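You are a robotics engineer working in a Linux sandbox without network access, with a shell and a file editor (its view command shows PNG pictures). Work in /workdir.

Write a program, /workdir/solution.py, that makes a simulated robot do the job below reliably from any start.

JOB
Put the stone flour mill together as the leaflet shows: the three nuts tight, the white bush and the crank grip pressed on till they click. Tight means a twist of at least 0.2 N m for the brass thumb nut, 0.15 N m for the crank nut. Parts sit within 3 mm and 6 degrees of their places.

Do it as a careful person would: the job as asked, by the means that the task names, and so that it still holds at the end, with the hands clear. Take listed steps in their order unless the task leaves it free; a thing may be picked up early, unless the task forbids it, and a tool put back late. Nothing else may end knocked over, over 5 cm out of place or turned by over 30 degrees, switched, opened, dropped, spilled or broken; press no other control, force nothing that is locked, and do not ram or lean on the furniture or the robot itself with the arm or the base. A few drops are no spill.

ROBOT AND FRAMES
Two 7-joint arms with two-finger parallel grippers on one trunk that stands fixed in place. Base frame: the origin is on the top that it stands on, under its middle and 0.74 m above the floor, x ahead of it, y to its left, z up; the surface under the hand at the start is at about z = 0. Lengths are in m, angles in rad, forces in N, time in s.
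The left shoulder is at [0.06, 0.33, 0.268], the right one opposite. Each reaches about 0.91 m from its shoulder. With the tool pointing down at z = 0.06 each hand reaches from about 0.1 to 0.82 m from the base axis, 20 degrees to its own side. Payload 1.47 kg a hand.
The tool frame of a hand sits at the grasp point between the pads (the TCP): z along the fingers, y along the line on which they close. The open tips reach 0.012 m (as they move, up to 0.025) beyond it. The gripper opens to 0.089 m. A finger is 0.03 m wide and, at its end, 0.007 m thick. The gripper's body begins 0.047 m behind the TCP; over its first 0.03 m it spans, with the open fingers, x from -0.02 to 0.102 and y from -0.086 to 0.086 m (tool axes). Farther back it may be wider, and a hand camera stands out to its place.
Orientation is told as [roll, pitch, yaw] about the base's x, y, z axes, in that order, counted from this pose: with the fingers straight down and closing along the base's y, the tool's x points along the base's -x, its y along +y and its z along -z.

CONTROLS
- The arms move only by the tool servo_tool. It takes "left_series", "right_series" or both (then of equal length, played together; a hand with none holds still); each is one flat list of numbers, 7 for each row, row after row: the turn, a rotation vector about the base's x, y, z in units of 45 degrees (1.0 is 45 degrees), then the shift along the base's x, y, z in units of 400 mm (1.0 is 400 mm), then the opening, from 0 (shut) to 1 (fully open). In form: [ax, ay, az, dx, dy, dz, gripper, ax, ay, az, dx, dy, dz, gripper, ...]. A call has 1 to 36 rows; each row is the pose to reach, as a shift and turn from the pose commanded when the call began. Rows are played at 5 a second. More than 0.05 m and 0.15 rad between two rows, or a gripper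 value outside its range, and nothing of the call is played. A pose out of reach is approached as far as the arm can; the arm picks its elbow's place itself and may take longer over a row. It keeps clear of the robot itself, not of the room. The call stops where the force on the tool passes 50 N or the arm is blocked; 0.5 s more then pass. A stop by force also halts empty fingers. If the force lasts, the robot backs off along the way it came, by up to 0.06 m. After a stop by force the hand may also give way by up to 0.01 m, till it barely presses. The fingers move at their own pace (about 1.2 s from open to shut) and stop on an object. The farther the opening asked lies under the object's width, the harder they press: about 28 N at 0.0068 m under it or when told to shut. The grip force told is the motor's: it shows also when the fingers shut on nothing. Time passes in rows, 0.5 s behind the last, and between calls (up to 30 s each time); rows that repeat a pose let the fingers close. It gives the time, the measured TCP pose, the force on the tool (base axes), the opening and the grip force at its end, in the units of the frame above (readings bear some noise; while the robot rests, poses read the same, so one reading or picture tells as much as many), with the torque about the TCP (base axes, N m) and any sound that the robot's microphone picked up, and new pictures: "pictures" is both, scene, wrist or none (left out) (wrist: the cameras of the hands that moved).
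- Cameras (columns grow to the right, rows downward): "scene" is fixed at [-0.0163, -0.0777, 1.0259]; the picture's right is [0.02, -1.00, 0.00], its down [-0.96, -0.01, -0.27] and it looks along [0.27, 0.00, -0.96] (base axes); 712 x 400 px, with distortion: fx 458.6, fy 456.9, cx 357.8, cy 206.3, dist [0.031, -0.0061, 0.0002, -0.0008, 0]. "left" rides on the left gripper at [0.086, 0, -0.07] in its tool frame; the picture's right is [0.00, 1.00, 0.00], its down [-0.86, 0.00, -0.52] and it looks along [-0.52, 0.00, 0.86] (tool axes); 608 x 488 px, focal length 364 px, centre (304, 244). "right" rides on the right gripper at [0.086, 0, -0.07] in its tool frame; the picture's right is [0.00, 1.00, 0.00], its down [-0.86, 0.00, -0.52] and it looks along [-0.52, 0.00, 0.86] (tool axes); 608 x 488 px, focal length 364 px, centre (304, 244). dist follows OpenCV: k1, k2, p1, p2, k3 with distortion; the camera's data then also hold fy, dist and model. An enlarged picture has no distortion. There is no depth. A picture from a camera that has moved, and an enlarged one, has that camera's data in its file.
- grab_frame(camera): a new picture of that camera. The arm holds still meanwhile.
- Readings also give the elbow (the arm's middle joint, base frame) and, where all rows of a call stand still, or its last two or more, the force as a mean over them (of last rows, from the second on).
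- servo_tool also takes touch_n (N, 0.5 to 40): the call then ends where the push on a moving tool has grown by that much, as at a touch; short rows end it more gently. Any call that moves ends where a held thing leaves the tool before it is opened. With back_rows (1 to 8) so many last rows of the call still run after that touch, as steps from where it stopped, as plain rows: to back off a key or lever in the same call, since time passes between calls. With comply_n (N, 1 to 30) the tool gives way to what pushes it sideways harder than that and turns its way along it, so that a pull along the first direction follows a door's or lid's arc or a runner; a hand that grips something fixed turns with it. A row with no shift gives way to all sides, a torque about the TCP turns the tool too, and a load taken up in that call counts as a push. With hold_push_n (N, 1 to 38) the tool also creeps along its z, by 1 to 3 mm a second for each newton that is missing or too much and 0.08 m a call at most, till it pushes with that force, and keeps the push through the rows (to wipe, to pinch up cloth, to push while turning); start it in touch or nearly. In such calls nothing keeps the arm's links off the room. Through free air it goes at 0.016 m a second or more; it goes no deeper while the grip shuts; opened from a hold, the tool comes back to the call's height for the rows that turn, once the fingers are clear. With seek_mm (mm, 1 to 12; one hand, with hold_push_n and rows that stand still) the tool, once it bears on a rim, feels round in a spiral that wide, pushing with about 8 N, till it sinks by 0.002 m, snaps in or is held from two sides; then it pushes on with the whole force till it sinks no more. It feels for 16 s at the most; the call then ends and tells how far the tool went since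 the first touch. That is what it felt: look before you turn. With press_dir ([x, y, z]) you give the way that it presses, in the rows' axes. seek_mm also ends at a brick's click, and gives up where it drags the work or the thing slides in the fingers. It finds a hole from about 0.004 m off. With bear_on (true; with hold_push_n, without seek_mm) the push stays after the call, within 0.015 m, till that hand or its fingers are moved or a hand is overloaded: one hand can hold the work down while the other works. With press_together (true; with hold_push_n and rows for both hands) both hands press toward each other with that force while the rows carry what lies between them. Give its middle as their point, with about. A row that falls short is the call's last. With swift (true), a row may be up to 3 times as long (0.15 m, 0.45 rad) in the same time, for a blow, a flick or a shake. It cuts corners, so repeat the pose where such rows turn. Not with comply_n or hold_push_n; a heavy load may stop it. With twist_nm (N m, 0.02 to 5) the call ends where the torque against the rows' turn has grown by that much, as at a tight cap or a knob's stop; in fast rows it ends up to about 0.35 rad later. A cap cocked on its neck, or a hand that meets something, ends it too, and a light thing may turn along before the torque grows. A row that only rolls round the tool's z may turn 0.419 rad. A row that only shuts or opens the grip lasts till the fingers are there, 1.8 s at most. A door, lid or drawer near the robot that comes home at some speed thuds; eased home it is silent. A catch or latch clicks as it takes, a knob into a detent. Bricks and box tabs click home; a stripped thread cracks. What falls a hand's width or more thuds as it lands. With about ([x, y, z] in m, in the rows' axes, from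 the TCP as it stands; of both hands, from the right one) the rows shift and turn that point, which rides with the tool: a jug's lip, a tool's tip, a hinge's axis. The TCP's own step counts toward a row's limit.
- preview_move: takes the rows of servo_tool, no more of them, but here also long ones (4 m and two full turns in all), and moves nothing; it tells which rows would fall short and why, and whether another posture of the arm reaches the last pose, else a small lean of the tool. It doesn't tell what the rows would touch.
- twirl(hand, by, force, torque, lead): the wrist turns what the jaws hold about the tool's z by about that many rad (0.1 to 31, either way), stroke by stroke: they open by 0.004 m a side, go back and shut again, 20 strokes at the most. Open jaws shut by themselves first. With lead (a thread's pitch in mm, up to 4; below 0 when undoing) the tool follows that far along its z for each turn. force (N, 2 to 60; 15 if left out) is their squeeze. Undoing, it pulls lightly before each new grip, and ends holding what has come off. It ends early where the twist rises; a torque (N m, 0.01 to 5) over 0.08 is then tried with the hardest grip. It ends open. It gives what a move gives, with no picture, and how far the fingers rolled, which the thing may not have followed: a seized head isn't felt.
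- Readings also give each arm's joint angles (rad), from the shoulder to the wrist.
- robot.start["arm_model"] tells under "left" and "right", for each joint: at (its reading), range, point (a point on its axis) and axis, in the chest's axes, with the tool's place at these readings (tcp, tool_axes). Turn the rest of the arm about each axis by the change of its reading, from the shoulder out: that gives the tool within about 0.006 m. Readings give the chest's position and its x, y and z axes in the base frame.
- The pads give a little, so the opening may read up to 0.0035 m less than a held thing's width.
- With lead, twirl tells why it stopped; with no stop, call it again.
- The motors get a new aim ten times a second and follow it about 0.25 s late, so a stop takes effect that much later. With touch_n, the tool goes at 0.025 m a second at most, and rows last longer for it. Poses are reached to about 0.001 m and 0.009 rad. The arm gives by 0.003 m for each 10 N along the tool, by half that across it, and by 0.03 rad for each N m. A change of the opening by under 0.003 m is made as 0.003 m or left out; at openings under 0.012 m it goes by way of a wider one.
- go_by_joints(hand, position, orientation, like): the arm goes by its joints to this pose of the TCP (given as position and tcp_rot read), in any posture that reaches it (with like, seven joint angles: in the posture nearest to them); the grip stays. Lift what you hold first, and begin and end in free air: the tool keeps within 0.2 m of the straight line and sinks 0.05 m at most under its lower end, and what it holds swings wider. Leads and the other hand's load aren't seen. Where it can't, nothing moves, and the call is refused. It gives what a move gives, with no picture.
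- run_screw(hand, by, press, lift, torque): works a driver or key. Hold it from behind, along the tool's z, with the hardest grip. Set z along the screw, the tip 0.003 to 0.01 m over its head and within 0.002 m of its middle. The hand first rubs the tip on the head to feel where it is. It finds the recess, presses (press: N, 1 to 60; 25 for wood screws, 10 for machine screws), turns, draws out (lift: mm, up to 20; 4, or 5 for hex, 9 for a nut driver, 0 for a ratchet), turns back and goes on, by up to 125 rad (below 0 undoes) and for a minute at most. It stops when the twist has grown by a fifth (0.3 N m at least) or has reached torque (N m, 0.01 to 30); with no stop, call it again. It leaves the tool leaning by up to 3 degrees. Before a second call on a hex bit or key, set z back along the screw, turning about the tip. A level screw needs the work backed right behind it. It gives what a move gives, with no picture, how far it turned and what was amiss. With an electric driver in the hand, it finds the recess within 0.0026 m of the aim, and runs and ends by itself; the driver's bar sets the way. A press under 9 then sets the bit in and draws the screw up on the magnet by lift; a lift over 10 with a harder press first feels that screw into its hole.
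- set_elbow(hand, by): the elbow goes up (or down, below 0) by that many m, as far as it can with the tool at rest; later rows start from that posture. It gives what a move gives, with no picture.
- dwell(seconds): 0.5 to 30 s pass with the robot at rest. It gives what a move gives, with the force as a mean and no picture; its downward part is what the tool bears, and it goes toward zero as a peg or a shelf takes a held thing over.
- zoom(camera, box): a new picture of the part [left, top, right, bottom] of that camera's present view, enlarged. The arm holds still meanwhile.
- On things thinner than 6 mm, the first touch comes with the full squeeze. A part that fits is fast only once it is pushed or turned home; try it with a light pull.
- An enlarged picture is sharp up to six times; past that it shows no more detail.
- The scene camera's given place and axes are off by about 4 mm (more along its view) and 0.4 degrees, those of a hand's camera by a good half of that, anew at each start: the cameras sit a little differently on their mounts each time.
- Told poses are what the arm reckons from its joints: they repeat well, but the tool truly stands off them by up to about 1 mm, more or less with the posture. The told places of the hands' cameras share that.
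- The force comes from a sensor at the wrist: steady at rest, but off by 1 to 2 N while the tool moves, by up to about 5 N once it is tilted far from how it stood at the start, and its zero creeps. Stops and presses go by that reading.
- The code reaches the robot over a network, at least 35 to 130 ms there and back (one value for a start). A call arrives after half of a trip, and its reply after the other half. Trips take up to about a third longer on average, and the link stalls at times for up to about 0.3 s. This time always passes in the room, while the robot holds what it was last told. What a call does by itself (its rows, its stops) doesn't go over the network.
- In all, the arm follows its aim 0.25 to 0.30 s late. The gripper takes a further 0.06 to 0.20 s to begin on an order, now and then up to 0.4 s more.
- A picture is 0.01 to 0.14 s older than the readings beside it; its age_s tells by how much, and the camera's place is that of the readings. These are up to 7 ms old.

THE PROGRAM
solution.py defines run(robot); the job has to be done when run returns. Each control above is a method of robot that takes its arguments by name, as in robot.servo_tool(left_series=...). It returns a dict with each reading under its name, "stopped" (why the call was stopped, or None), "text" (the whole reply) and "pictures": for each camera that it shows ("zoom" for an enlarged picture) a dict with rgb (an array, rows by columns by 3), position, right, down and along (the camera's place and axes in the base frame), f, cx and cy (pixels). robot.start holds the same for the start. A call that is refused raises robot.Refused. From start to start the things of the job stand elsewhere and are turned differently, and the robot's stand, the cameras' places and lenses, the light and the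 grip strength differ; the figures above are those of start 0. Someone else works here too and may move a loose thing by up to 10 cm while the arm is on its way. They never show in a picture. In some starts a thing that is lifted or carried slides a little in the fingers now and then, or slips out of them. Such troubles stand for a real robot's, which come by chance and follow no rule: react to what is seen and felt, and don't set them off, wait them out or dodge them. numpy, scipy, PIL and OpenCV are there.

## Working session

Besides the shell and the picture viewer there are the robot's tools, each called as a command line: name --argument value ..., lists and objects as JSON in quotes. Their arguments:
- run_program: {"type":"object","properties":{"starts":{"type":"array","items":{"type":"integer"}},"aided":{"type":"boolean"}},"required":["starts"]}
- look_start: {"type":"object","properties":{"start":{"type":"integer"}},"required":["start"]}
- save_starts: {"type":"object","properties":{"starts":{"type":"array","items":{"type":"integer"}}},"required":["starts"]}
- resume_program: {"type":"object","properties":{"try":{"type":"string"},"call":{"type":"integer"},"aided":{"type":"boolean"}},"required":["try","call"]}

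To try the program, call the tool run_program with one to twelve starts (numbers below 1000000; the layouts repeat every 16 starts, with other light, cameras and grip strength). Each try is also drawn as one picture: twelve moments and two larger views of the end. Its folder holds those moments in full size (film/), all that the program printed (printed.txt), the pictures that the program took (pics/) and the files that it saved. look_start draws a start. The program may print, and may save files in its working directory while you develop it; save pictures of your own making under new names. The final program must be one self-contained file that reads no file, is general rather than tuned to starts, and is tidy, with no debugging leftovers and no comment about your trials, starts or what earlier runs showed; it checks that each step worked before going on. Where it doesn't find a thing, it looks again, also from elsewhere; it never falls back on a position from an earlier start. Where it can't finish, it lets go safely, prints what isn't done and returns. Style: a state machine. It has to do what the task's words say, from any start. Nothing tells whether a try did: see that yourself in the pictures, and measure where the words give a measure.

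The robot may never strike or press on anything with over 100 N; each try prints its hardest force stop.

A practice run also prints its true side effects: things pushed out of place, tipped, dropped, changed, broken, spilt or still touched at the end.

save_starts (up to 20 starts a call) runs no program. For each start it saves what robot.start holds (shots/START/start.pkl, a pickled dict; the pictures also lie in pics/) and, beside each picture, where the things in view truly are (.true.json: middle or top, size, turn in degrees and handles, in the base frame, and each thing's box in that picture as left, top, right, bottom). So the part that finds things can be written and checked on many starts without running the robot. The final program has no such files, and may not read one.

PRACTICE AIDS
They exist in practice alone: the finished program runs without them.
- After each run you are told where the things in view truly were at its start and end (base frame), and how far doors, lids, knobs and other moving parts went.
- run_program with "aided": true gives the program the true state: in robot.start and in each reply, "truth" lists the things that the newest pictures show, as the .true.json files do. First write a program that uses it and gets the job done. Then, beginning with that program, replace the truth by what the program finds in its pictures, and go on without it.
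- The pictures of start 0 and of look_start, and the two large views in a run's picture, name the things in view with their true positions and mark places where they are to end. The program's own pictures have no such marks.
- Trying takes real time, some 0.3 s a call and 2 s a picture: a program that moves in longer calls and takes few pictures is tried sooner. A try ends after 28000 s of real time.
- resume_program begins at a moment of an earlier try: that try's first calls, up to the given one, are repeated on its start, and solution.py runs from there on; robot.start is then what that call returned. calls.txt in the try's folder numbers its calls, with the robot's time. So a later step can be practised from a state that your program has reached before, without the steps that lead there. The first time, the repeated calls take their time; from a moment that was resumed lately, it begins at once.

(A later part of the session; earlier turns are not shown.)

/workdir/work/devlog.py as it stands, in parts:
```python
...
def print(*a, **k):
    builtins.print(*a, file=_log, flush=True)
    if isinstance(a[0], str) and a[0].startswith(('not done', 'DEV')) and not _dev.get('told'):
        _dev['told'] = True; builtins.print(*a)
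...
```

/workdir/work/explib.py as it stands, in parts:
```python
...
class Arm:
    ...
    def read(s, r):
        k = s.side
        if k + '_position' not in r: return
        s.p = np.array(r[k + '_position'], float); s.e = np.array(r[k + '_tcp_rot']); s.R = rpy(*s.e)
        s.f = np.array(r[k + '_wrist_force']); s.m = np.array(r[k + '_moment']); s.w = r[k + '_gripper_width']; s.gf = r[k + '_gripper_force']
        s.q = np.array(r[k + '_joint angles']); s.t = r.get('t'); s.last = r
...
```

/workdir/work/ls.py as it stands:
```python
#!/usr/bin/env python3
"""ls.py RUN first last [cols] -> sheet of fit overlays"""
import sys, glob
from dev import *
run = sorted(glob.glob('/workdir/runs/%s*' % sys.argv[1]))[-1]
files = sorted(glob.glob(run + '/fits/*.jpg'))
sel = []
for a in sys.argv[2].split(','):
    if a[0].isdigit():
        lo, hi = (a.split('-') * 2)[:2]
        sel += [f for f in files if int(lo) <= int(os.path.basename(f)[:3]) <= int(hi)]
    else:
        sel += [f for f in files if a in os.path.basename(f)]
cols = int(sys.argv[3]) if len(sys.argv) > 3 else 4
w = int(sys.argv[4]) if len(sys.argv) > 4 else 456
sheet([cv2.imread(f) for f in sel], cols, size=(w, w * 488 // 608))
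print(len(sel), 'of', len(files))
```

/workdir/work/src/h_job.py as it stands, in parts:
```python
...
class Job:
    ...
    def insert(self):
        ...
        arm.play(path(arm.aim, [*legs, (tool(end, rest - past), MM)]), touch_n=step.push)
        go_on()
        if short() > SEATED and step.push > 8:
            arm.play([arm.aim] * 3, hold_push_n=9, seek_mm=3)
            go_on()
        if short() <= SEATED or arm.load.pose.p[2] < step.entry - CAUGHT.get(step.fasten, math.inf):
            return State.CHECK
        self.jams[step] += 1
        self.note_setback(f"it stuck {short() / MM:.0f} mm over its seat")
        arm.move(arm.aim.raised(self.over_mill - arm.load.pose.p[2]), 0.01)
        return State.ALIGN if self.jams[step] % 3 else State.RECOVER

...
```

View /workdir/work/m.png

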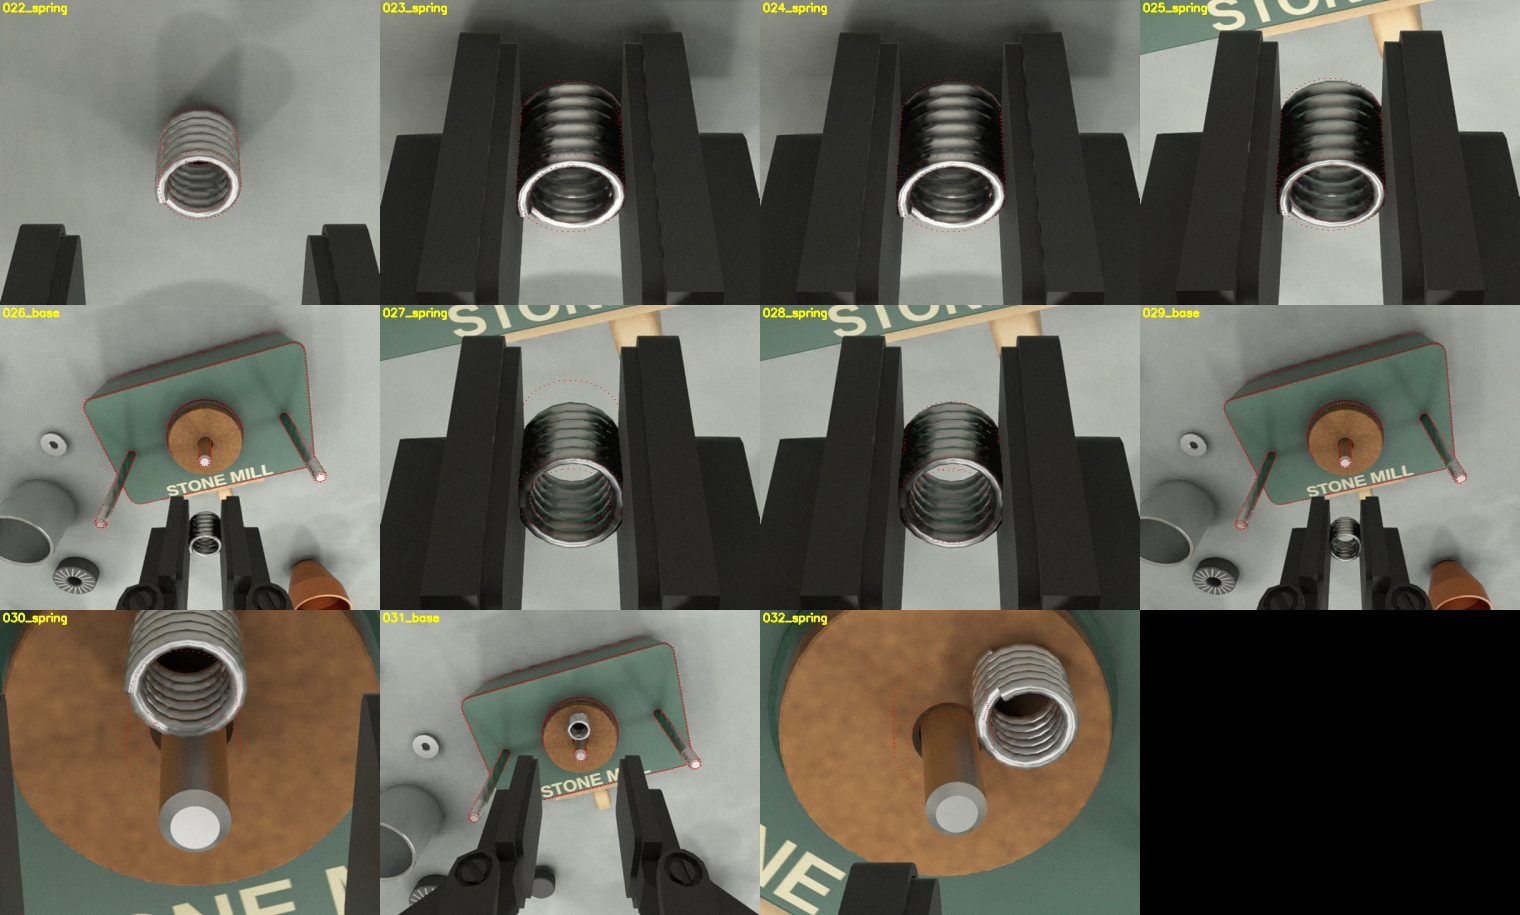

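```bash
cd /workdir/runs; grep -h "it stuck" 03[2-7]_start*/log.txt | sed 's/ over its seat//' | sort | uniq -c | sort -k2,3 -k1nr | awk '{printf "%s; ", $0} END {print ""}' | sed 's/  */ /g'; ls -d 03[2-57]_start* | wc -l; for f in 03[57]_start*/log.txt; do awk -v f=${f%%/*} '/errand spring/ {on=1} on&&/width/ {w=$0} on&&/^    -- / {print f, w, $0; on=0; exit}' $f; done | sed 's/  */ /g; s/F \[[^]]*\]//g; s/stopped.*//' | cut -c1-120
```

```text
 1 bridge: it stuck 6 mm; 1 bush: it stuck 15 mm; 1 cork pad: it stuck 2 mm; 1 cork pad: it stuck 22 mm; 1 cork pad: it stuck 28 mm; 1 cork pad: it stuck 29 mm; 1 cork pad: it stuck 3 mm; 8 crank grip: it stuck 13 mm; 3 crank grip: it stuck 12 mm; 2 crank grip: it stuck 4 mm; 1 crank grip: it stuck 11 mm; 1 crank grip: it stuck 3 mm; 1 crank nut: it stuck 12 mm; 1 crank nut: it stuck 13 mm; 1 crank nut: it stuck 2 mm; 1 crank nut: it stuck 3 mm; 1 crank nut: it stuck 9 mm; 1 crank: it stuck 6 mm; 2 pillar: it stuck 60 mm; 1 pillar: it stuck 59 mm; 1 pillar: it stuck 70 mm; 1 runner stone: it stuck 3 mm; 2 spring: it stuck 20 mm; 1 spring: it stuck 11 mm; 1 spring: it stuck 12 mm; 1 spring: it stuck 13 mm; 3 washer: it stuck 13 mm; 2 washer: it stuck 14 mm; 1 washer: it stuck 10 mm; 1 washer: it stuck 4 mm; 
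34
035_start72 width 57.6  grip 27.0 off [-0.69 -0.03 0.11] -- [-0.14 -0.06 0. ]  None 
035_start73 width 57.6  grip 27.4 off [-0.23 0.07 0.44] -- [ 0.38 -0.72 0.2 ]  None 
035_start74 width 14.1  grip 25.4 off [-0.12 0.01 -0.07] -- [-0.17 -0.23 2.7 ]  None 
035_start75 width 13.7  grip 27.9 off [-1.61 0. 0.14] -- [ 0.85 -0.07 23.3 ]  
035_start76 width 14.1  grip 27.9 off [ 1.55 0.02 -0.87] -- [0.73 0.33 3.3 ]  None 
035_start77 width 13.9  grip 28.1 off [-1.07 -0.26 -0.27] -- [0.75 0.77 2.8 ]  None 
035_start78 width 14.1  grip 27.6 off [-0.59 0.18 0.13] -- [-0.51 -0. 2.6 ]  None 
035_start79 width 13.7  grip 28.0 off [-1.09 0.02 0.14] -- [-0.08 0.37 23.7 ]  
035_start80 width 12.7  grip 28.3 off [-0.28 0.08 -0.47] -- [-0.72 0.55 23.6 ]  
035_start81 width 13.6  grip 26.9 off [ 0.07 -0.05 -0.37] -- [0.56 0.39 2.8 ]  None 
035_start82 width 13.7  grip 27.9 off [-0.5 -0.03 -0.26] -- [-0.23 0.45 24. ]  
035_start83 width 13.7  grip 27.6 off [-0.59 0.05 0.14] -- [ 0.61 0.16 23.5 ]  
037_start84 width 13.9  grip 28.0 off [-0.99 -0.04 -0.27] -- [ 0.65 -0.58 16.3 ]  
037_start85 width 12.9  grip 27.9 off [-1.37 -0.25 0.43] -- [-0.44 0.29 24. ]  
037_start86 width 13.6  grip 27.8 off [ 0.07 -0.04 0.03] -- [ 0.4 1.3 23.8]  
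037_start87 width 14.0  grip 25.6 off [-0.73 0.02 -0.17] -- [-0.04 -0.49 2.7 ]  None 
037_start88 width 57.6  grip 27.5 off [-0.17 0.06 -0.21] -- [ 0.24 -0.56 -0.2 ]  None 
037_start89 width 57.7  grip 27.0 off [-0.19 -0.09 0.15] -- [ 0.49 0.68 -0.39]  None 
037_start90 width 13.9  grip 27.4 off [-0.99 -0.07 -0.27] -- [-0.19 0.1 2.7 ]  None 
037_start91 width 13.6  grip 27.7 off [-0.96 0.01 -0.16] -- [0.09 0.28 2.7 ]  None 
037_start92 width 13.9  grip 27.3 off [-0.5 -0.08 -0.27] -- [0.42 0.07 2.6 ]  None 
037_start93 width 14.1  grip 27.4 off [0.23 0.16 0.53] -- [0.21 0.63 2.7 ]  None 
037_start94 width 13.9  grip 27.9 off [ 0.01 -0.12 -0.27] -- [-0.44 -0.07 2.7 ]  None 
037_start95 width 14.1  grip 28.0 off [-1.19 0.04 0.43] -- [-0.04 0.68 25.1 ]  
```

```bash
cd /workdir/work; ./lg 037_start85 245 560 170 | grep -vE "^(GRASP|ALIGN|INSERT|SET_DOWN|SURVEY|RECOVER|SEARCH| cpu| roll)" | head -130; grep "thing brass" /workdir/runs/037_start85/log.txt
```

```text
 errand brass nut right from [ 191.27 -225. 8.5 ] to [ 200. -136. 0.] ease 1.11 w 25.4 lean 0.40 q7 0.3 0.2
 fit 083 brass nut d [-0.1 0.52 0. ] yaw -0. share 0.76 n 348
 fit 084 brass nut d [ 0.03 -0.55 0. ] yaw -0. share 0.82 n 356
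 fit 085 brass nut d [-0.32 0. 0.37] yaw share 0.86 n 355
 width 26.1 F [ 1.2 -0.1 -1.9] grip 28.1 off [0.3 0.11 0.26]
 !! call 255 go_by_joints {'stopped (right hand)': 'the held thing left the tool; the commanded pose is now the measured one'}
brass nut: could not put it on a free spot of the table: the right hand did not get there
brass nut: the brass nut is not where it was
 errand brass nut left from [209.16 -91.07 8.5 ] to SEAT ease 1.16 w 25.4 lean 0.00 q7 1.0 1.1
 fit 086 brass nut d [ 3.21 -1. 0. ] yaw -0. share 0.78 n 374
 fit 087 brass nut d [ 1.65 -1.37 0. ] yaw -8.2 share 0.54 n 320
 fit 088 brass nut d [ 0.56 -1.98 -0. ] yaw 11.5 share 0.42 n 360
 fit 089 brass nut d [ 0.25 -0.05 -0. ] yaw -0. share 0.73 n 382
 fit 090 brass nut d [ 0.03 -0.18 0. ] yaw 0. share 0.79 n 374
 fit 091 brass nut d [ 1.63 -0.11 -0. ] yaw -0. share 0.75 n 359
 fit 092 brass nut d [-1.3 0.1 1.3] yaw share 0.84 n 362
 width 26.1 F [-0.1 0.5 -0.1] grip 27.9 off [ 1.4 -0.19 -0.08]
 fit 093 brass nut d [-2.04 0.04 1.85] yaw share 0.86 n 374
 fit 094 base d [-0.48 0.78 -0. ] yaw -0. share 0.82 n 245
 -- [ 0.71 -1.52 8.5 ] F [-0.6 0.5 0.8] stopped in row 15 
 -- [0.07 0.22 8.3 ] F [-0.2 0.4 0.9] stopped in row 7 ( 
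 !! call 308 servo_tool {'stopped in row 3 (left hand)': 'it sank and bears again, or is held from two sides; the commanded pose is now the measured one'}
 -- [-6. 0.7 -5.4] F [0. 0.4 0.1] stopped in row 3 ( SEEK
 at [ 59.32 -0.24 112.9 ] seat [ 54. 0. 107.5] F [0. 0.4 0.1]
 !! call 309 servo_tool {'heard': 'thud'}
 fit 095 brass nut d [ 3.49 -0.87 -0. ] yaw 0. share 0.13 n 373
 fit 096 base d [-0.2 0.05 -0. ] yaw -0.1 share 0.94 n 211
 fit 097 brass nut d [2.88 1.93 0. ] yaw 0. share 0.11 n 373
brass nut: could not let go and see that it sits: the brass nut is not where it was
brass nut: the brass nut is not where it was
 errand brass nut right from [ 315.48 -412.06 8.5 ] to SEAT ease 1.16 w 25.4 lean 0.00 q7 1.0 0.9
 fit 098 brass nut d [ 0.48 -0.5 0. ] yaw -0. share 0.88 n 373
 fit 099 brass nut d [-0.01 0.06 0. ] yaw -0. share 0.88 n 372
 fit 100 brass nut d [ 0.48 -0. -0.46] yaw share 0.93 n 374
 width 25.2 F [ 0.3 -0.5 -0.2] grip 27.8 off [-0.18 0.12 -0.07]
 fit 101 brass nut d [ 0.02 0.01 -0.06] yaw 0. share 0.92 n 374
 fit 102 base d [ 0.17 -1.2 -0. ] yaw -0.2 share 0.89 n 232
 -- [ 0.4 -0. 4.2] F [-0.9 -5.2 9.4] None 
 at [ 53.68 0.02 114.2 ] seat [ 54. 0. 107.5] F [-0.9 -5.2 9.4]
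 fit 103 brass nut d [0.53 0.53 0. ] yaw 0. share 0.93 n 374
brass nut: in place
TIGHTEN [call 365 t 634 real 895]
 fit 104 base d [-0.38 1.21 -0. ] yaw -0.2 share 0.88 n 269
 fit 105 brass nut d [-0.54 -1.94 0. ] yaw 0. share 0.80 n 374
 fit 106 brass nut d [ 0.49 -2. 0. ] yaw -0. share 0.89 n 374
 twice [-0.03 -1.98 -0.83] z 113.2
 !! call 396 servo_tool {'stopped in row 26 (right hand)': 'the torque grew by the amount asked; the commanded pose is now the measured one'}
 !! call 398 twirl {'fingers rolled': 0.82, 'strokes': 2}
 twirl z 137.6 q7 0.22 F [ 0.2 -0.4 0.4] the twist at the wrist rose to the torque asked for
 fit 107 brass nut d [0.07 0.4 0. ] yaw -0. share 0.83 n 374
 fit 108 brass nut d [-0.52 0.04 0. ] yaw -0. share 0.80 n 373
 twice [-0.22 0.22 -0.34] z 107.2
brass nut: tight
 errand brass nut left from [185.71 573.19 8.5 ] to SEAT ease 0.89 w 25.4 lean 0.00 q7 2.0 1.3
 fit 109 brass nut d [-2.07 1.51 0. ] yaw -0. share 0.40 n 374
 fit 110 brass nut d [ 3.37 1.11 -0. ] yaw 178.1 share 0.39 n 316
 fit 111 brass nut d [ 2.84 2.11 -0. ] yaw 170.9 share 0.42 n 358
 fit 112 brass nut d [1.95 1.36 0. ] yaw -0. share 0.20 n 382
 fit 113 brass nut d [-0.16 0.05 -0. ] yaw 0.3 share 0.44 n 357
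 fit 114 brass nut d [-4. 0.37 -0. ] yaw 0.4 share 0.34 n 389
 errand brass nut left from [188.4 575.34 12.35] to [424. -88. 0.] ease 0.51 w 25.4 lean 0.60 q7 0.6 2.5
 fit 115 brass nut d [-2.93 -0.99 0. ] yaw 8.7 share 0.38 n 374
 fit 116 brass nut d [-10.09 0.46 -0. ] yaw -0.4 share 0.32 n 380
 errand brass nut left from [185.47 574.35 12.35] to [568. 24. 0.] ease 0.53 w 25.4 lean 0.60 q7 0.6 -2.5
 fit 117 brass nut d [-0.97 0.19 0. ] yaw 9.2 share 0.38 n 373
 fit 118 brass nut d [-7.49 -0.46 0. ] yaw 3.8 share 0.32 n 380
 errand brass nut left from [184.5 574.54 12.35] to [568. 24. 0.] ease 0.53 w 25.4 lean 0.60 q7 0.6 -2.5
 fit 119 brass nut d [ 1.08 -0.02 0. ] yaw 8.7 share 0.39 n 373
 fit 120 brass nut d [-5.6 -2.15 -0. ] yaw 4.2 share 0.24 n 382
 errand brass nut left from [185.58 574.52 12.35] to [584. 200. 0.] ease 0.42 w 25.4 lean 0.60 q7 0.6 2.5
 fit 121 brass nut d [ 0.35 0.81 -0. ] yaw -8.7 share 0.41 n 374
 fit 122 brass nut d [-6.6 -2.63 -0. ] yaw 5. share 0.31 n 381
 errand brass nut left from [185.93 575.33 12.35] to [424. -88. 0.] ease 0.51 w 25.4 lean 0.60 q7 0.6 2.5
 fit 123 brass nut d [-0.39 0.07 0. ] yaw -7.8 share 0.39 n 373
 fit 124 brass nut d [-6.38 -2.43 -0. ] yaw -0.9 share 0.28 n 380
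 errand brass nut left from [185.53 575.39 12.35] to [424. -88. 0.] ease 0.51 w 25.4 lean 0.60 q7 0.6 2.5
 fit 125 brass nut d [ 0.5 -1.87 0. ] yaw 8.4 share 0.39 n 373
 fit 126 brass nut d [-5.78 -0.49 -0. ] yaw -5.5 share 0.28 n 380
 errand brass nut left from [186.03 573.52 12.35] to [424. -88. 0.] ease 0.51 w 25.4 lean 0.60 q7 0.6 2.5
 fit 127 brass nut d [-1.64 1.04 0. ] yaw 8.6 share 0.31 n 374
 fit 128 brass nut d [-5.45 0. 0. ] yaw 8.2 share 0.29 n 382
brass nut: the brass nut is not where it was
 errand brass nut left from [181.93 573.6 10.99] to [268.12 252.08 4.77] ease 0.62 w 25.4 lean 0.60 q7 0.6 0.3
REFUSED go_by_joints {'hand': array('left', dtype='<U4'), 'position': array([0.18, 0.57, 0.08]), 'orientation': array([-0. , -0.6 , 0.26]), 'like': array([-1.38, -0.52, 0
 fit 129 brass nut d [ 2.02 0.72 -0. ] yaw 0. share 0.45 n 354
 fit 130 brass nut d [-0.49 0.89 0. ] yaw -155.3 share 0.50 n 363
 fit 131 brass nut d [2.63 0.07 0. ] yaw 171. share 0.34 n 374
 fit 132 brass nut d [7.58 2.4 0. ] yaw 0. share 0.41 n 387
 fit 133 brass nut d [ 0.74 -0.54 -0. ] yaw -4.2 share 0.44 n 362
 fit 134 brass nut d [ 0.6 -1.92 0. ] yaw -8.1 share 0.28 n 382
 errand brass nut left from [182.18 573.95 10.99] to [264. 248. 0.] ease 0.18 w 25.4 lean 0.60 q7 0.6 2.3
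 !! call 473 servo_tool {'left hand out of reach, approached as far as the arm can': "row 1 (row 1: the arm would meet the robot's body; short by 0.003 m and 0.087 rad)"}
 !! short left [ 2.81 0.79 -0.13] [0.18 0.57 0.08] angle 0.09 [-1.54 -0.53 0.18 3.07 1.2 0.67 1.03]
brass nut: could not look at a part from close by: the left hand did not get there
 errand brass nut left from [182.18 573.95 10.99] to [264. 248. 0.] ease 0.08 w 25.4 lean 0.50 q7 -2.3 -0.4
REFUSED go_by_joints {'hand': array('left', dtype='<U4'), 'position': array([0.18, 0.57, 0.1 ]), 'orientation': array([ 0. , 0.5 , -2.78]), 'like': array([-1.3 , -0.7 , 0
 !! call 478 servo_tool {'left hand out of reach, approached as far as the arm can': "row 1 (row 1: the arm would meet the robot's body; short by 0.014 m and 0.0 rad)"}
 !! short left [ 0.02 0.45 14.37] [0.18 0.57 0.08] angle 0.00 [-1.57 -0.67 0.32 3.09 1.09 0.69 -1.8 ]
brass nut: could not look at a part from close by: the left hand did not get there
 errand brass nut left from [182.18 573.95 10.99] to [196.31 291.53 4.77] ease 0.51 w 17.0 lean 0.40 q7 0.4 -0.2
 fit 135 brass nut d [3.08 4.35 0. ] yaw -9. share 0.35 n 353
 fit 136 brass nut d [-0.23 3.16 0. ] yaw 10.4 share 0.31 n 353
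 errand brass nut left from [185.26 578.3 10.99] to [226.5 249.85 4.77] ease 0.22 w 25.4 lean 0.20 q7 1.7 0.1
 fit 137 brass nut d [ 3.96 -2.87 -0. ] yaw -2.9 share 0.37 n 270
 fit 138 brass nut d [ 4.03 -3.05 -0. ] yaw 0.5 share 0.24 n 326
 fit 139 brass nut d [2.17 0.45 0. ] yaw 1.7 share 0.28 n 331
 fit 140 brass nut d [ 0.53 0.03 -0.48] yaw share 0.25 n 339
 width 27.6 F [0. 0.7 0. ] grip 28.2 off [-0.25 -0.25 -0.19]
 fit 141 brass nut d [ 0.51 -0.02 -0.61] yaw share 0.35 n 359
 fit 142 brass nut d [ 0.14 -0.31 -0. ] yaw 1.5 share 0.42 n 290
 errand brass nut right from [232.14 247.69 10.99] to [232. 248. 0.] ease 0.72 w 25.4 lean 0.30 q7 1.2 -2.3
 fit 143 brass nut d [ 5.33 -0.95 0. ] yaw -0. share 0.49 n 375
 fit 144 brass nut d [4.3 0.04 0. ] yaw -33.9 share 0.45 n 319
 fit 145 brass nut d [ 5.45 -2.36 -0. ] yaw -24.7 share 0.48 n 347
 fit 146 brass nut d [ 0.97 -1.01 0. ] yaw -0. share 0.31 n 382
 fit 147 brass nut d [-0.57 -1.88 0. ] yaw -0. share 0.51 n 375
 errand brass nut right from [236.9 244.86 8.5 ] to SEAT ease 0.42 w 25.4 lean 0.00 q7 0.7 0.7
 fit 148 brass nut d [-0.95 1.46 0. ] yaw -0. share 0.36 n 374
 fit 149 brass nut d [-0.05 0. 0. ] yaw 0. share 0.37 n 374
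 fit 150 brass nut d [ 1.61 0.02 -2.14] yaw share 0.62 n 373
 width 27.3 F [ 0.3 -0.7 0.8] grip 27.8 off [-0.36 -0.15 0.33]
 fit 151 brass nut d [ 1.28 0.13 -1.21] yaw -0. share 0.66 n 363
 fit 152 base d [0.48 0. 0. ] yaw -0.1 share 0.91 n 349
 -- [-0.45 -0.06 0.6 ] F [ 0.7 -0.6 0.9] None 
 at [-53.65 0.03 110.6 ] seat [-54. 0. 107.5] F [ 0.7 -0.6 0.9]
 fit 153 brass nut d [3.35 0.38 0. ] yaw 0. share 0.61 n 374
 fit 154 base d [ 0.06 -0.33 0. ] yaw 0.1 share 0.92 n 287
 fit 155 brass nut d [ 4.02 -1.86 0. ] yaw 0. share 0.48 n 373
 fit 156 brass nut d [-4.79 2.84 0. ] yaw 0. share 0.52 n 374
 twice [-0.35 0.49 -8.59] z 105.4
    thing brass nut    [ 191.27 -225.      8.5 ] yaw 0 lean 0.00
    thing brass nut    [ 315.48 -412.06    8.5 ] yaw -0 lean 0.00
    thing brass nut    [ 315.48 -412.06    8.5 ] yaw -0 lean 0.00
    thing brass nut    [209.16 -91.07   8.5 ] yaw -0 lean 0.00
    thing brass nut    [ 315.48 -412.06    8.5 ] yaw -0 lean 0.00
    thing brass nut    [185.71 573.19   8.5 ] yaw -0 lean 0.00
    thing brass nut    [181.93 573.6   10.99] yaw 15 lean 0.75
```

```bash
cd /workdir/work; cat > slips.py <<'EOF'
import re, glob, sys, numpy as np
num = lambda s: np.array(s.split(), float)
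for f in sorted(sum((glob.glob('/workdir/runs/%s_start*/log.txt' % r) for r in sys.argv[1:]), [])):
    L = open(f).read().split('\n'); jam = False
    for i, l in enumerate(L):
        if l.startswith('GRASP'): jam = False
        if 'it stuck' in l: jam = True
        if l.startswith('ALIGN'):
            fits = []
            for k in L[i + 1:i + 6]:
                m = re.match(r'\s+fit (\d+) (.{12}) d \[(.*?)\] turn \[(.*?)\] share (\S+)', k)
                if m and m[2].strip() != 'base': fits.append(m)
                elif m or not k.startswith(' '): break
            if not fits: continue
            m = max(fits, key=lambda m: float(m[5])); d, t = num(m[3]), num(m[4])
            ray = np.array([-0.72, 0, 0.69]); perp = d @ (0.69, 0, 0.72)
            if abs(perp) > 0.6 or np.abs(t).max() > 2.5 or abs(d @ ray) > 2:
                nxt = next((k for k in L[i:] if k.startswith('    -- ') or 'askew' in k), '')
                print(f.split('/')[3], m[1], m[2], 'JAM' if jam else '   ', 'perp %.1f ray %.1f' % (perp, d @ ray), 'turn', t, m[5], len(fits), '|', re.sub(r'\s+', ' ', nxt)[:34])
EOF
python3 slips.py 035 037; python3 ls.py 037_start85 86,89-97,113,140 4 380
```

```text
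035_start72 161 washer       JAM perp -0.2 ray -1.5 turn [-0.1 -3.2 -0. ] 0.88 1 |  -- [-0.18 0.07 4.38] F [ 0.1 -0.4
035_start75 213 crank grip   JAM perp 0.4 ray -0.6 turn [-0.3  2.6 -0. ] 0.69 1 |  -- [ 0.35 0.13 10.2 ] F [ 0.3 -0.
035_start79 020 drawer           perp 1.4 ray 2.7 turn [ 0.1 -0.2 -0. ] 0.70 2 |  -- [-0.47 -0.1 -0.34] F [ 0.2 0.4
035_start79 157 crank            perp -3.8 ray 4.4 turn [ 0.   5.8 -0.4] 0.83 2 |  -- [ 0.44 -0.8 3.07] F [-0.3 0.8 
035_start81 068 runner stone     perp 1.1 ray 1.0 turn [ 0.  -0.2 -0.8] 0.87 2 |  -- [0.62 0.49 8.27] F [-0.3 0.7 0
035_start83 108 hopper           perp 0.7 ray -0.5 turn [ 0.  -0.4  0. ] 0.89 2 |  -- [-0.12 -0.19 3.9 ] F [-1.2 2.4
037_start84 028 spring       JAM perp -1.3 ray 8.5 turn [ -0.2 -11.5   0. ] 0.82 2 |  -- [ 0.31 -0.46 17.78] F [ 0.3 -0
037_start85 012 drawer           perp 3.6 ray 5.7 turn [-0.   0.4 -0.1] 0.55 2 |  -- [ 0.27 -0.32 1.29] F [0. 1.2 2
037_start85 093 brass nut        perp -0.1 ray 2.7 turn [-0.1 -1.4 -0. ] 0.86 1 |  -- [ 0.71 -1.52 8.5 ] F [-0.6 0.5
037_start88 161 washer       JAM perp -0.3 ray -1.6 turn [ 0.2 -8.3 -0. ] 0.90 2 |  -- [-0.31 -0.05 5.09] F [ 1. -0.2
037_start89 027 drawer           perp 3.6 ray 4.2 turn [-0.1 -0.6 -0.1] 0.65 2 |  -- [ 0.49 0.68 -0.39] F [-0.8 0. 
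037_start92 068 bridge           perp 1.9 ray 2.4 turn [-0.  -0.3  0.1] 0.78 2 |  -- [ 0.05 -0.03 3.57] F [-2.1 2.5
037_start93 012 cork pad     JAM perp -2.5 ray -1.1 turn [ -0.  -13.1   0. ] 0.77 2 |  -- [ 0.58 -0.17 4.28] F [-1.6 -0.
037_start95 033 spring       JAM perp -1.1 ray -3.6 turn [  0.1 -18.4  -0. ] 0.91 2 | spring: could not bring it over th
12 of 166
```

View /workdir/work/m.png

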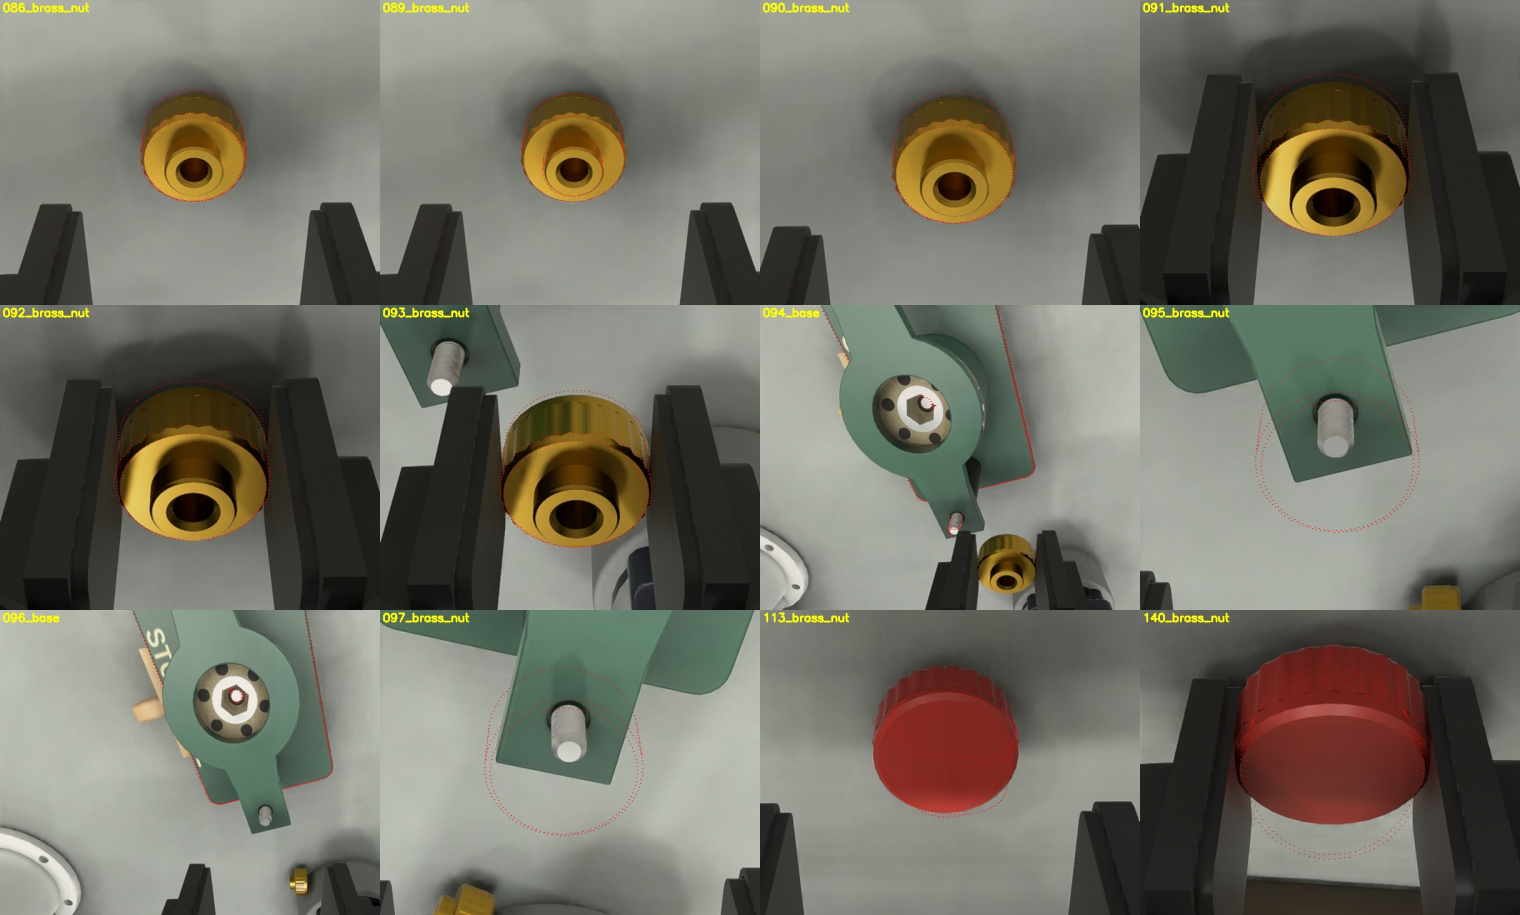

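```bash
cd /workdir/work; ./lg 037_start90 480 526 150 | grep -vE "^(GRASP|ALIGN|INSERT|SET_DOWN|SURVEY|RECOVER|SEARCH| cpu| roll)" | head -60; echo; ./lg 037_start91 275 335 150 | grep -vE "^(GRASP|ALIGN|INSERT|SET_DOWN|SURVEY|RECOVER|SEARCH| cpu)" | head -50; ./lg 037_start91 481 515 170 | grep -vE "^(GRASP|ALIGN|INSERT|SET_DOWN|SURVEY|RECOVER|SEARCH| cpu)" | head -30
```

```text
 fit 151 washer d [-0.01 0.05 0. ] yaw 0. share 0.94 n 516
 fit 152 washer d [ 0.42 0.03 -0.34] yaw share 0.98 n 516
 width 21.3 F [0.4 0.9 0. ] grip 27.7 off [ 0.35 -0.04 -0.57]
 fit 153 washer d [ 0.47 0.05 -0.46] yaw share 0.96 n 505
 fit 154 base d [-0.29 0.08 0. ] yaw 0. share 0.96 n 278
 fit 155 lid d [-0.11 -0.41 0. ] yaw 0. share 0.52 n 329
 -- [ 0.69 -0.13 18. ] F [0.5 0.9 1. ] stopped in row 14 
 -- [-0.2 -0.02 18. ] F [0.8 0.6 0.6] stopped in row 6 ( 
washer: it stuck 14 mm over its seat
 at [ -1.71 0.46 212.8 ] seat [ 0. 0. 183.7] F [0.4 1. 0.1]
 fit 156 washer d [ 0.47 0.05 -0.47] yaw share 0.96 n 505
 fit 157 base d [-0.09 -0.17 0. ] yaw 0.1 share 0.97 n 279
 fit 158 lid d [-0.03 1.13 0. ] yaw -0. share 0.78 n 324
 -- [-0.27 -0.3 4.2 ] F [0.6 0.4 0.9] stopped in row 24 
 at [ -0.62 -0.12 183.9 ] seat [ 0. 0. 183.7] F [0.6 0.4 0.9]
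 fit 159 washer d [-0.47 2.12 0. ] yaw 0. share 0.82 n 449
washer: in place
 errand crank nut left from [439.94 280.04 8.6 ] to SEAT ease 1.19 w 27.2 lean 0.00 q7 0.7 0.6
 fit 160 crank nut d [0.06 0.94 0. ] yaw -0. share 0.75 n 379
 fit 161 crank nut d [-0.36 -0.34 0. ] yaw 0. share 0.74 n 378
 fit 162 crank nut d [ 0.04 -0.03 0.03] yaw share 0.80 n 378
 width 27.2 F [0.2 1.1 0. ] grip 27.6 off [-0.53 0.31 0.2 ]
 fit 163 crank nut d [ 0.49 -0.04 -0.39] yaw share 0.84 n 378
 fit 164 base d [ 0.44 -0.17 -0. ] yaw 0. share 0.98 n 314
 fit 165 lid d [ 2.13 -0.59 0. ] yaw 0. share 0.48 n 314
 -- [ 1.54 -1.05 6.5 ] F [ 0.1 1.4 10.9] None 
 !! short left [ 1.54 -1.05 6.5 ] [0.34 0.04 0.22] angle 0.01 [ 0.82 -0.21 -0.02 2.26 -0. 1.08 0.59]
 -- [ 3.08 -2.48 11.1 ] F [ 0.5 1.4 16.6] None 
 !! short left [ 3.08 -2.48 11.1 ] [0.34 0.04 0.21] angle 0.02 [ 0.82 -0.2 -0.02 2.27 -0. 1.06 0.59]
 at [ -7.62 0.07 195. ] seat [ 0. 0. 188.4] F [ 0.5 1.4 16.6]
 !! call 517 servo_tool {'heard': 'thud'}
 !! short left [ -3. 2.9 -10.8] [0.35 0.04 0.27] angle 0.02 [ 0.81 -0.23 -0.01 2.2 0. 1.17 0.58]
 fit 166 crank nut d [ 5.08 -2.44 -0. ] yaw 0. share 0.20 n 378
 fit 167 base d [-0.18 0.46 -0. ] yaw 0. share 0.99 n 313
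 fit 168 lid d [-0.57 0.02 0. ] yaw 0. share 0.42 n 285
 fit 169 crank nut d [ 6.07 4.33 -0. ] yaw 0. share 0.21 n 378
crank nut: could not let go and see that it sits: the crank nut is not where it was
crank nut: the crank nut is not where it was

 -- [ 0.69 -0.18 4. ] F [-0.8 1.8 7.2] None 
 at [ -0.61 0.47 100. ] seat [ 0. 0. 100.] F [-0.8 1.8 7.2]
 fit 098 bridge d [ 0.37 -0.07 0. ] yaw -0.1 share 0.66 n 296
bridge: in place
 errand brass nut left from [343.5 -39.6 8.5] to SEAT ease 1.10 w 25.4 lean 0.00 q7 0.7 0.6
 fit 099 brass nut d [-0.61 -0.65 0. ] yaw -0. share 0.87 n 375
 fit 100 brass nut d [0.49 0.55 0. ] yaw 0. share 0.89 n 353
 fit 101 brass nut d [ 0.44 -0.03 -0.75] yaw share 0.92 n 360
 width 25.2 F [ 0. 0. -0.7] grip 28.0 off [-0.29 -0.11 0.43]
 fit 102 brass nut d [ 0.29 0.05 -0.25] yaw share 0.91 n 360
 fit 103 base d [-0.01 0.42 -0. ] yaw -0. share 0.83 n 322
 -- [-0.15 -0.03 4.2 ] F [-1. 4.3 8.2] None 
 at [ 54.11 -0.08 114.2 ] seat [ 54. 0. 107.5] F [-1. 4.3 8.2]
 fit 104 brass nut d [ 0.11 -0.06 -0. ] yaw 0. share 0.80 n 374
brass nut: in place
TIGHTEN [call 299 t 516 real 707]
 fit 105 base d [-0.02 0.11 0. ] yaw -0.1 share 0.81 n 258
 fit 106 brass nut d [-0.09 0.07 0. ] yaw -0. share 0.84 n 374
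 fit 107 brass nut d [ 0.41 -0.5 0. ] yaw 0. share 0.94 n 374
 twice [ 0.15 -0.26 -0.55] z 113.4
 roll 4.8 True z 143.4 w 26.1 q7 2.17 F [-0.2 -0.6 -0.7] M [ 0.03 0.03 -0.01] t 542 real 10 None
 roll 4.8 True z 142.6 w 25.5 q7 2.37 F [ 0.8 -0.6 0. ] M [0.09 0.09 0.02] t 551 real 10 None
 roll 4.8 True z 142.4 w 26.1 q7 2.40 F [ 0.5 -0.6 -0.4] M [ 0.07 0.08 -0.01] t 558 real 11 None
 roll 4.8 True z 140.9 w 26.1 q7 2.40 F [ 0.8 -1.1 -0.6] M [0.07 0. 0.02] t 567 real 9 None
 roll 4.8 True z 140.3 w 25.5 q7 2.39 F [ 1. -0.9 -0.7] M [0.07 0.04 0. ] t 575 real 17 None
 roll 4.8 True z 139.3 w 25.2 q7 2.41 F [ 0.8 -0.8 -0.4] M [0.02 0.05 0.05] t 582 real 16 None
 roll 4.8 True z 138.8 w 25.2 q7 2.40 F [-0.2 -1.2 -1.1] M [0.05 0.01 0.04] t 594 real 24 None
 !! call 335 servo_tool {'stopped in row 27 (right hand)': 'the torque grew by the amount asked; the commanded pose is now the measured one'}
 roll 4.8 False z 138.4 w 25.2 q7 2.04 F [ 0.3 -1.1 -0.9] M [ 0.11 -0.07 -0.03] t 605 real 24 stopped in row 27 (right hand): the torque grew by the a
 !! call 337 twirl {'fingers rolled': 2.007, 'strokes': 2}
 twirl z 138.0 q7 1.94 F [ 0.2 -0.5 -1. ] None
 !! call 338 twirl {'fingers rolled': 2.007, 'strokes': 3}
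 twirl z 137.2 q7 3.06 F [-0.1 -0.6 -0.9] None
 !! call 339 twirl {'fingers rolled': 2.007, 'strokes': 4}
 twirl z 134.8 q7 3.06 F [ 0.2 -0.8 -1.1] None
 !! call 340 twirl {'fingers rolled': 2.007, 'strokes': 4}
 twirl z 134.3 q7 2.15 F [ 0.4 -0.5 -0.9] None
 fit 108 brass nut d [-0.06 -0.06 0. ] yaw -0. share 0.94 n 374
 fit 109 brass nut d [-0.01 0.08 0. ] yaw 0. share 0.86 n 373
 twice [-0.03 0.01 -0.07] z 107.4
brass nut: could not turn a nut tight: it did not come down tight
PRESS [call 481 t 977 real 1636]
 fit 156 base d [0.29 0.03 0. ] yaw -0.2 share 0.95 n 361
 fit 157 bush d [-0.17 -0.93 0. ] yaw -0. share 0.83 n 397
 fit 158 bush d [-0.45 -0.44 0. ] yaw -0. share 0.89 n 408
 twice [-0.3 -0.66 0.4 ] z 159.9
 lean [ 218.1 -110. 200.4] F [-0.4 0.2 2.5]
 lean [ 218.1 -110.1 200.4] F [-0.1 0.1 4.1]
 lean [ 217.9 -110.1 200.3] F [ 1.1 -0.6 7.5]
 lean [ 217.9 -110.2 200.2] F [-0.7 0. 11.1]
 lean [ 218. -110.1 200.2] F [ 0.1 -1. 14.7]
 lean [ 217.9 -110.4 200.1] F [ 1.1 1. 15.4]
 !! call 496 servo_tool {'heard': 'snap'}
 lean [ 217.5 -110.9 199.1] F [-1.2 -2.6 19.5]
 !! call 497 servo_tool {'stopped in row 4 (right hand)': 'the held thing left the tool; the commanded pose is now the measured one'}
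bush: clicked home
 errand crank right from [ 461.89 -134.35 12.65] to SEAT ease 1.09 w 13.8 lean 0.00 q7 -1.9 -1.6
 fit 159 crank d [0.13 0.02 0. ] yaw -0. share 0.85 n 286
 fit 160 crank d [ 0.24 0.34 -0. ] yaw -0. share 0.47 n 288
 fit 161 crank d [ 0.34 0.19 -0. ] yaw 0.1 share 0.76 n 278
 fit 162 crank d [ 0.32 0.03 -0.2 ] yaw share 0.84 n 276
 width 13.9 F [ 0.1 -1.1 -1.2] grip 27.9 off [-0.66 0.05 -0.01]
 fit 163 crank d [ 0. 0.02 -0.01] yaw -0.1 share 0.92 n 276
 fit 164 base d [-0.14 -0.36 -0. ] yaw -0. share 0.91 n 170
 fit 165 shaft d [-0.22 0.58 0. ] yaw -2.6 share 0.89 n 152
 -- [0.48 0.94 4.2 ] F [-0.1 -1.2 0.1] stopped in row 21 
 at [ -1.37 -0.56 176.03] seat [ 0. 0. 175.8] F [-0.1 -1.2 0.1]
 fit 166 crank d [-0.61 0.73 -3.67] yaw 2.2 share 0.72 n 258
crank: in place
 errand washer right from [451.17 107.95 2.4 ] to SEAT ease 1.00 w 21.6 lean 0.00 q7 -1.3 -1.5
 fit 167 washer d [ 0.5 -0.5 0. ] yaw -0. share 0.85 n 525
```

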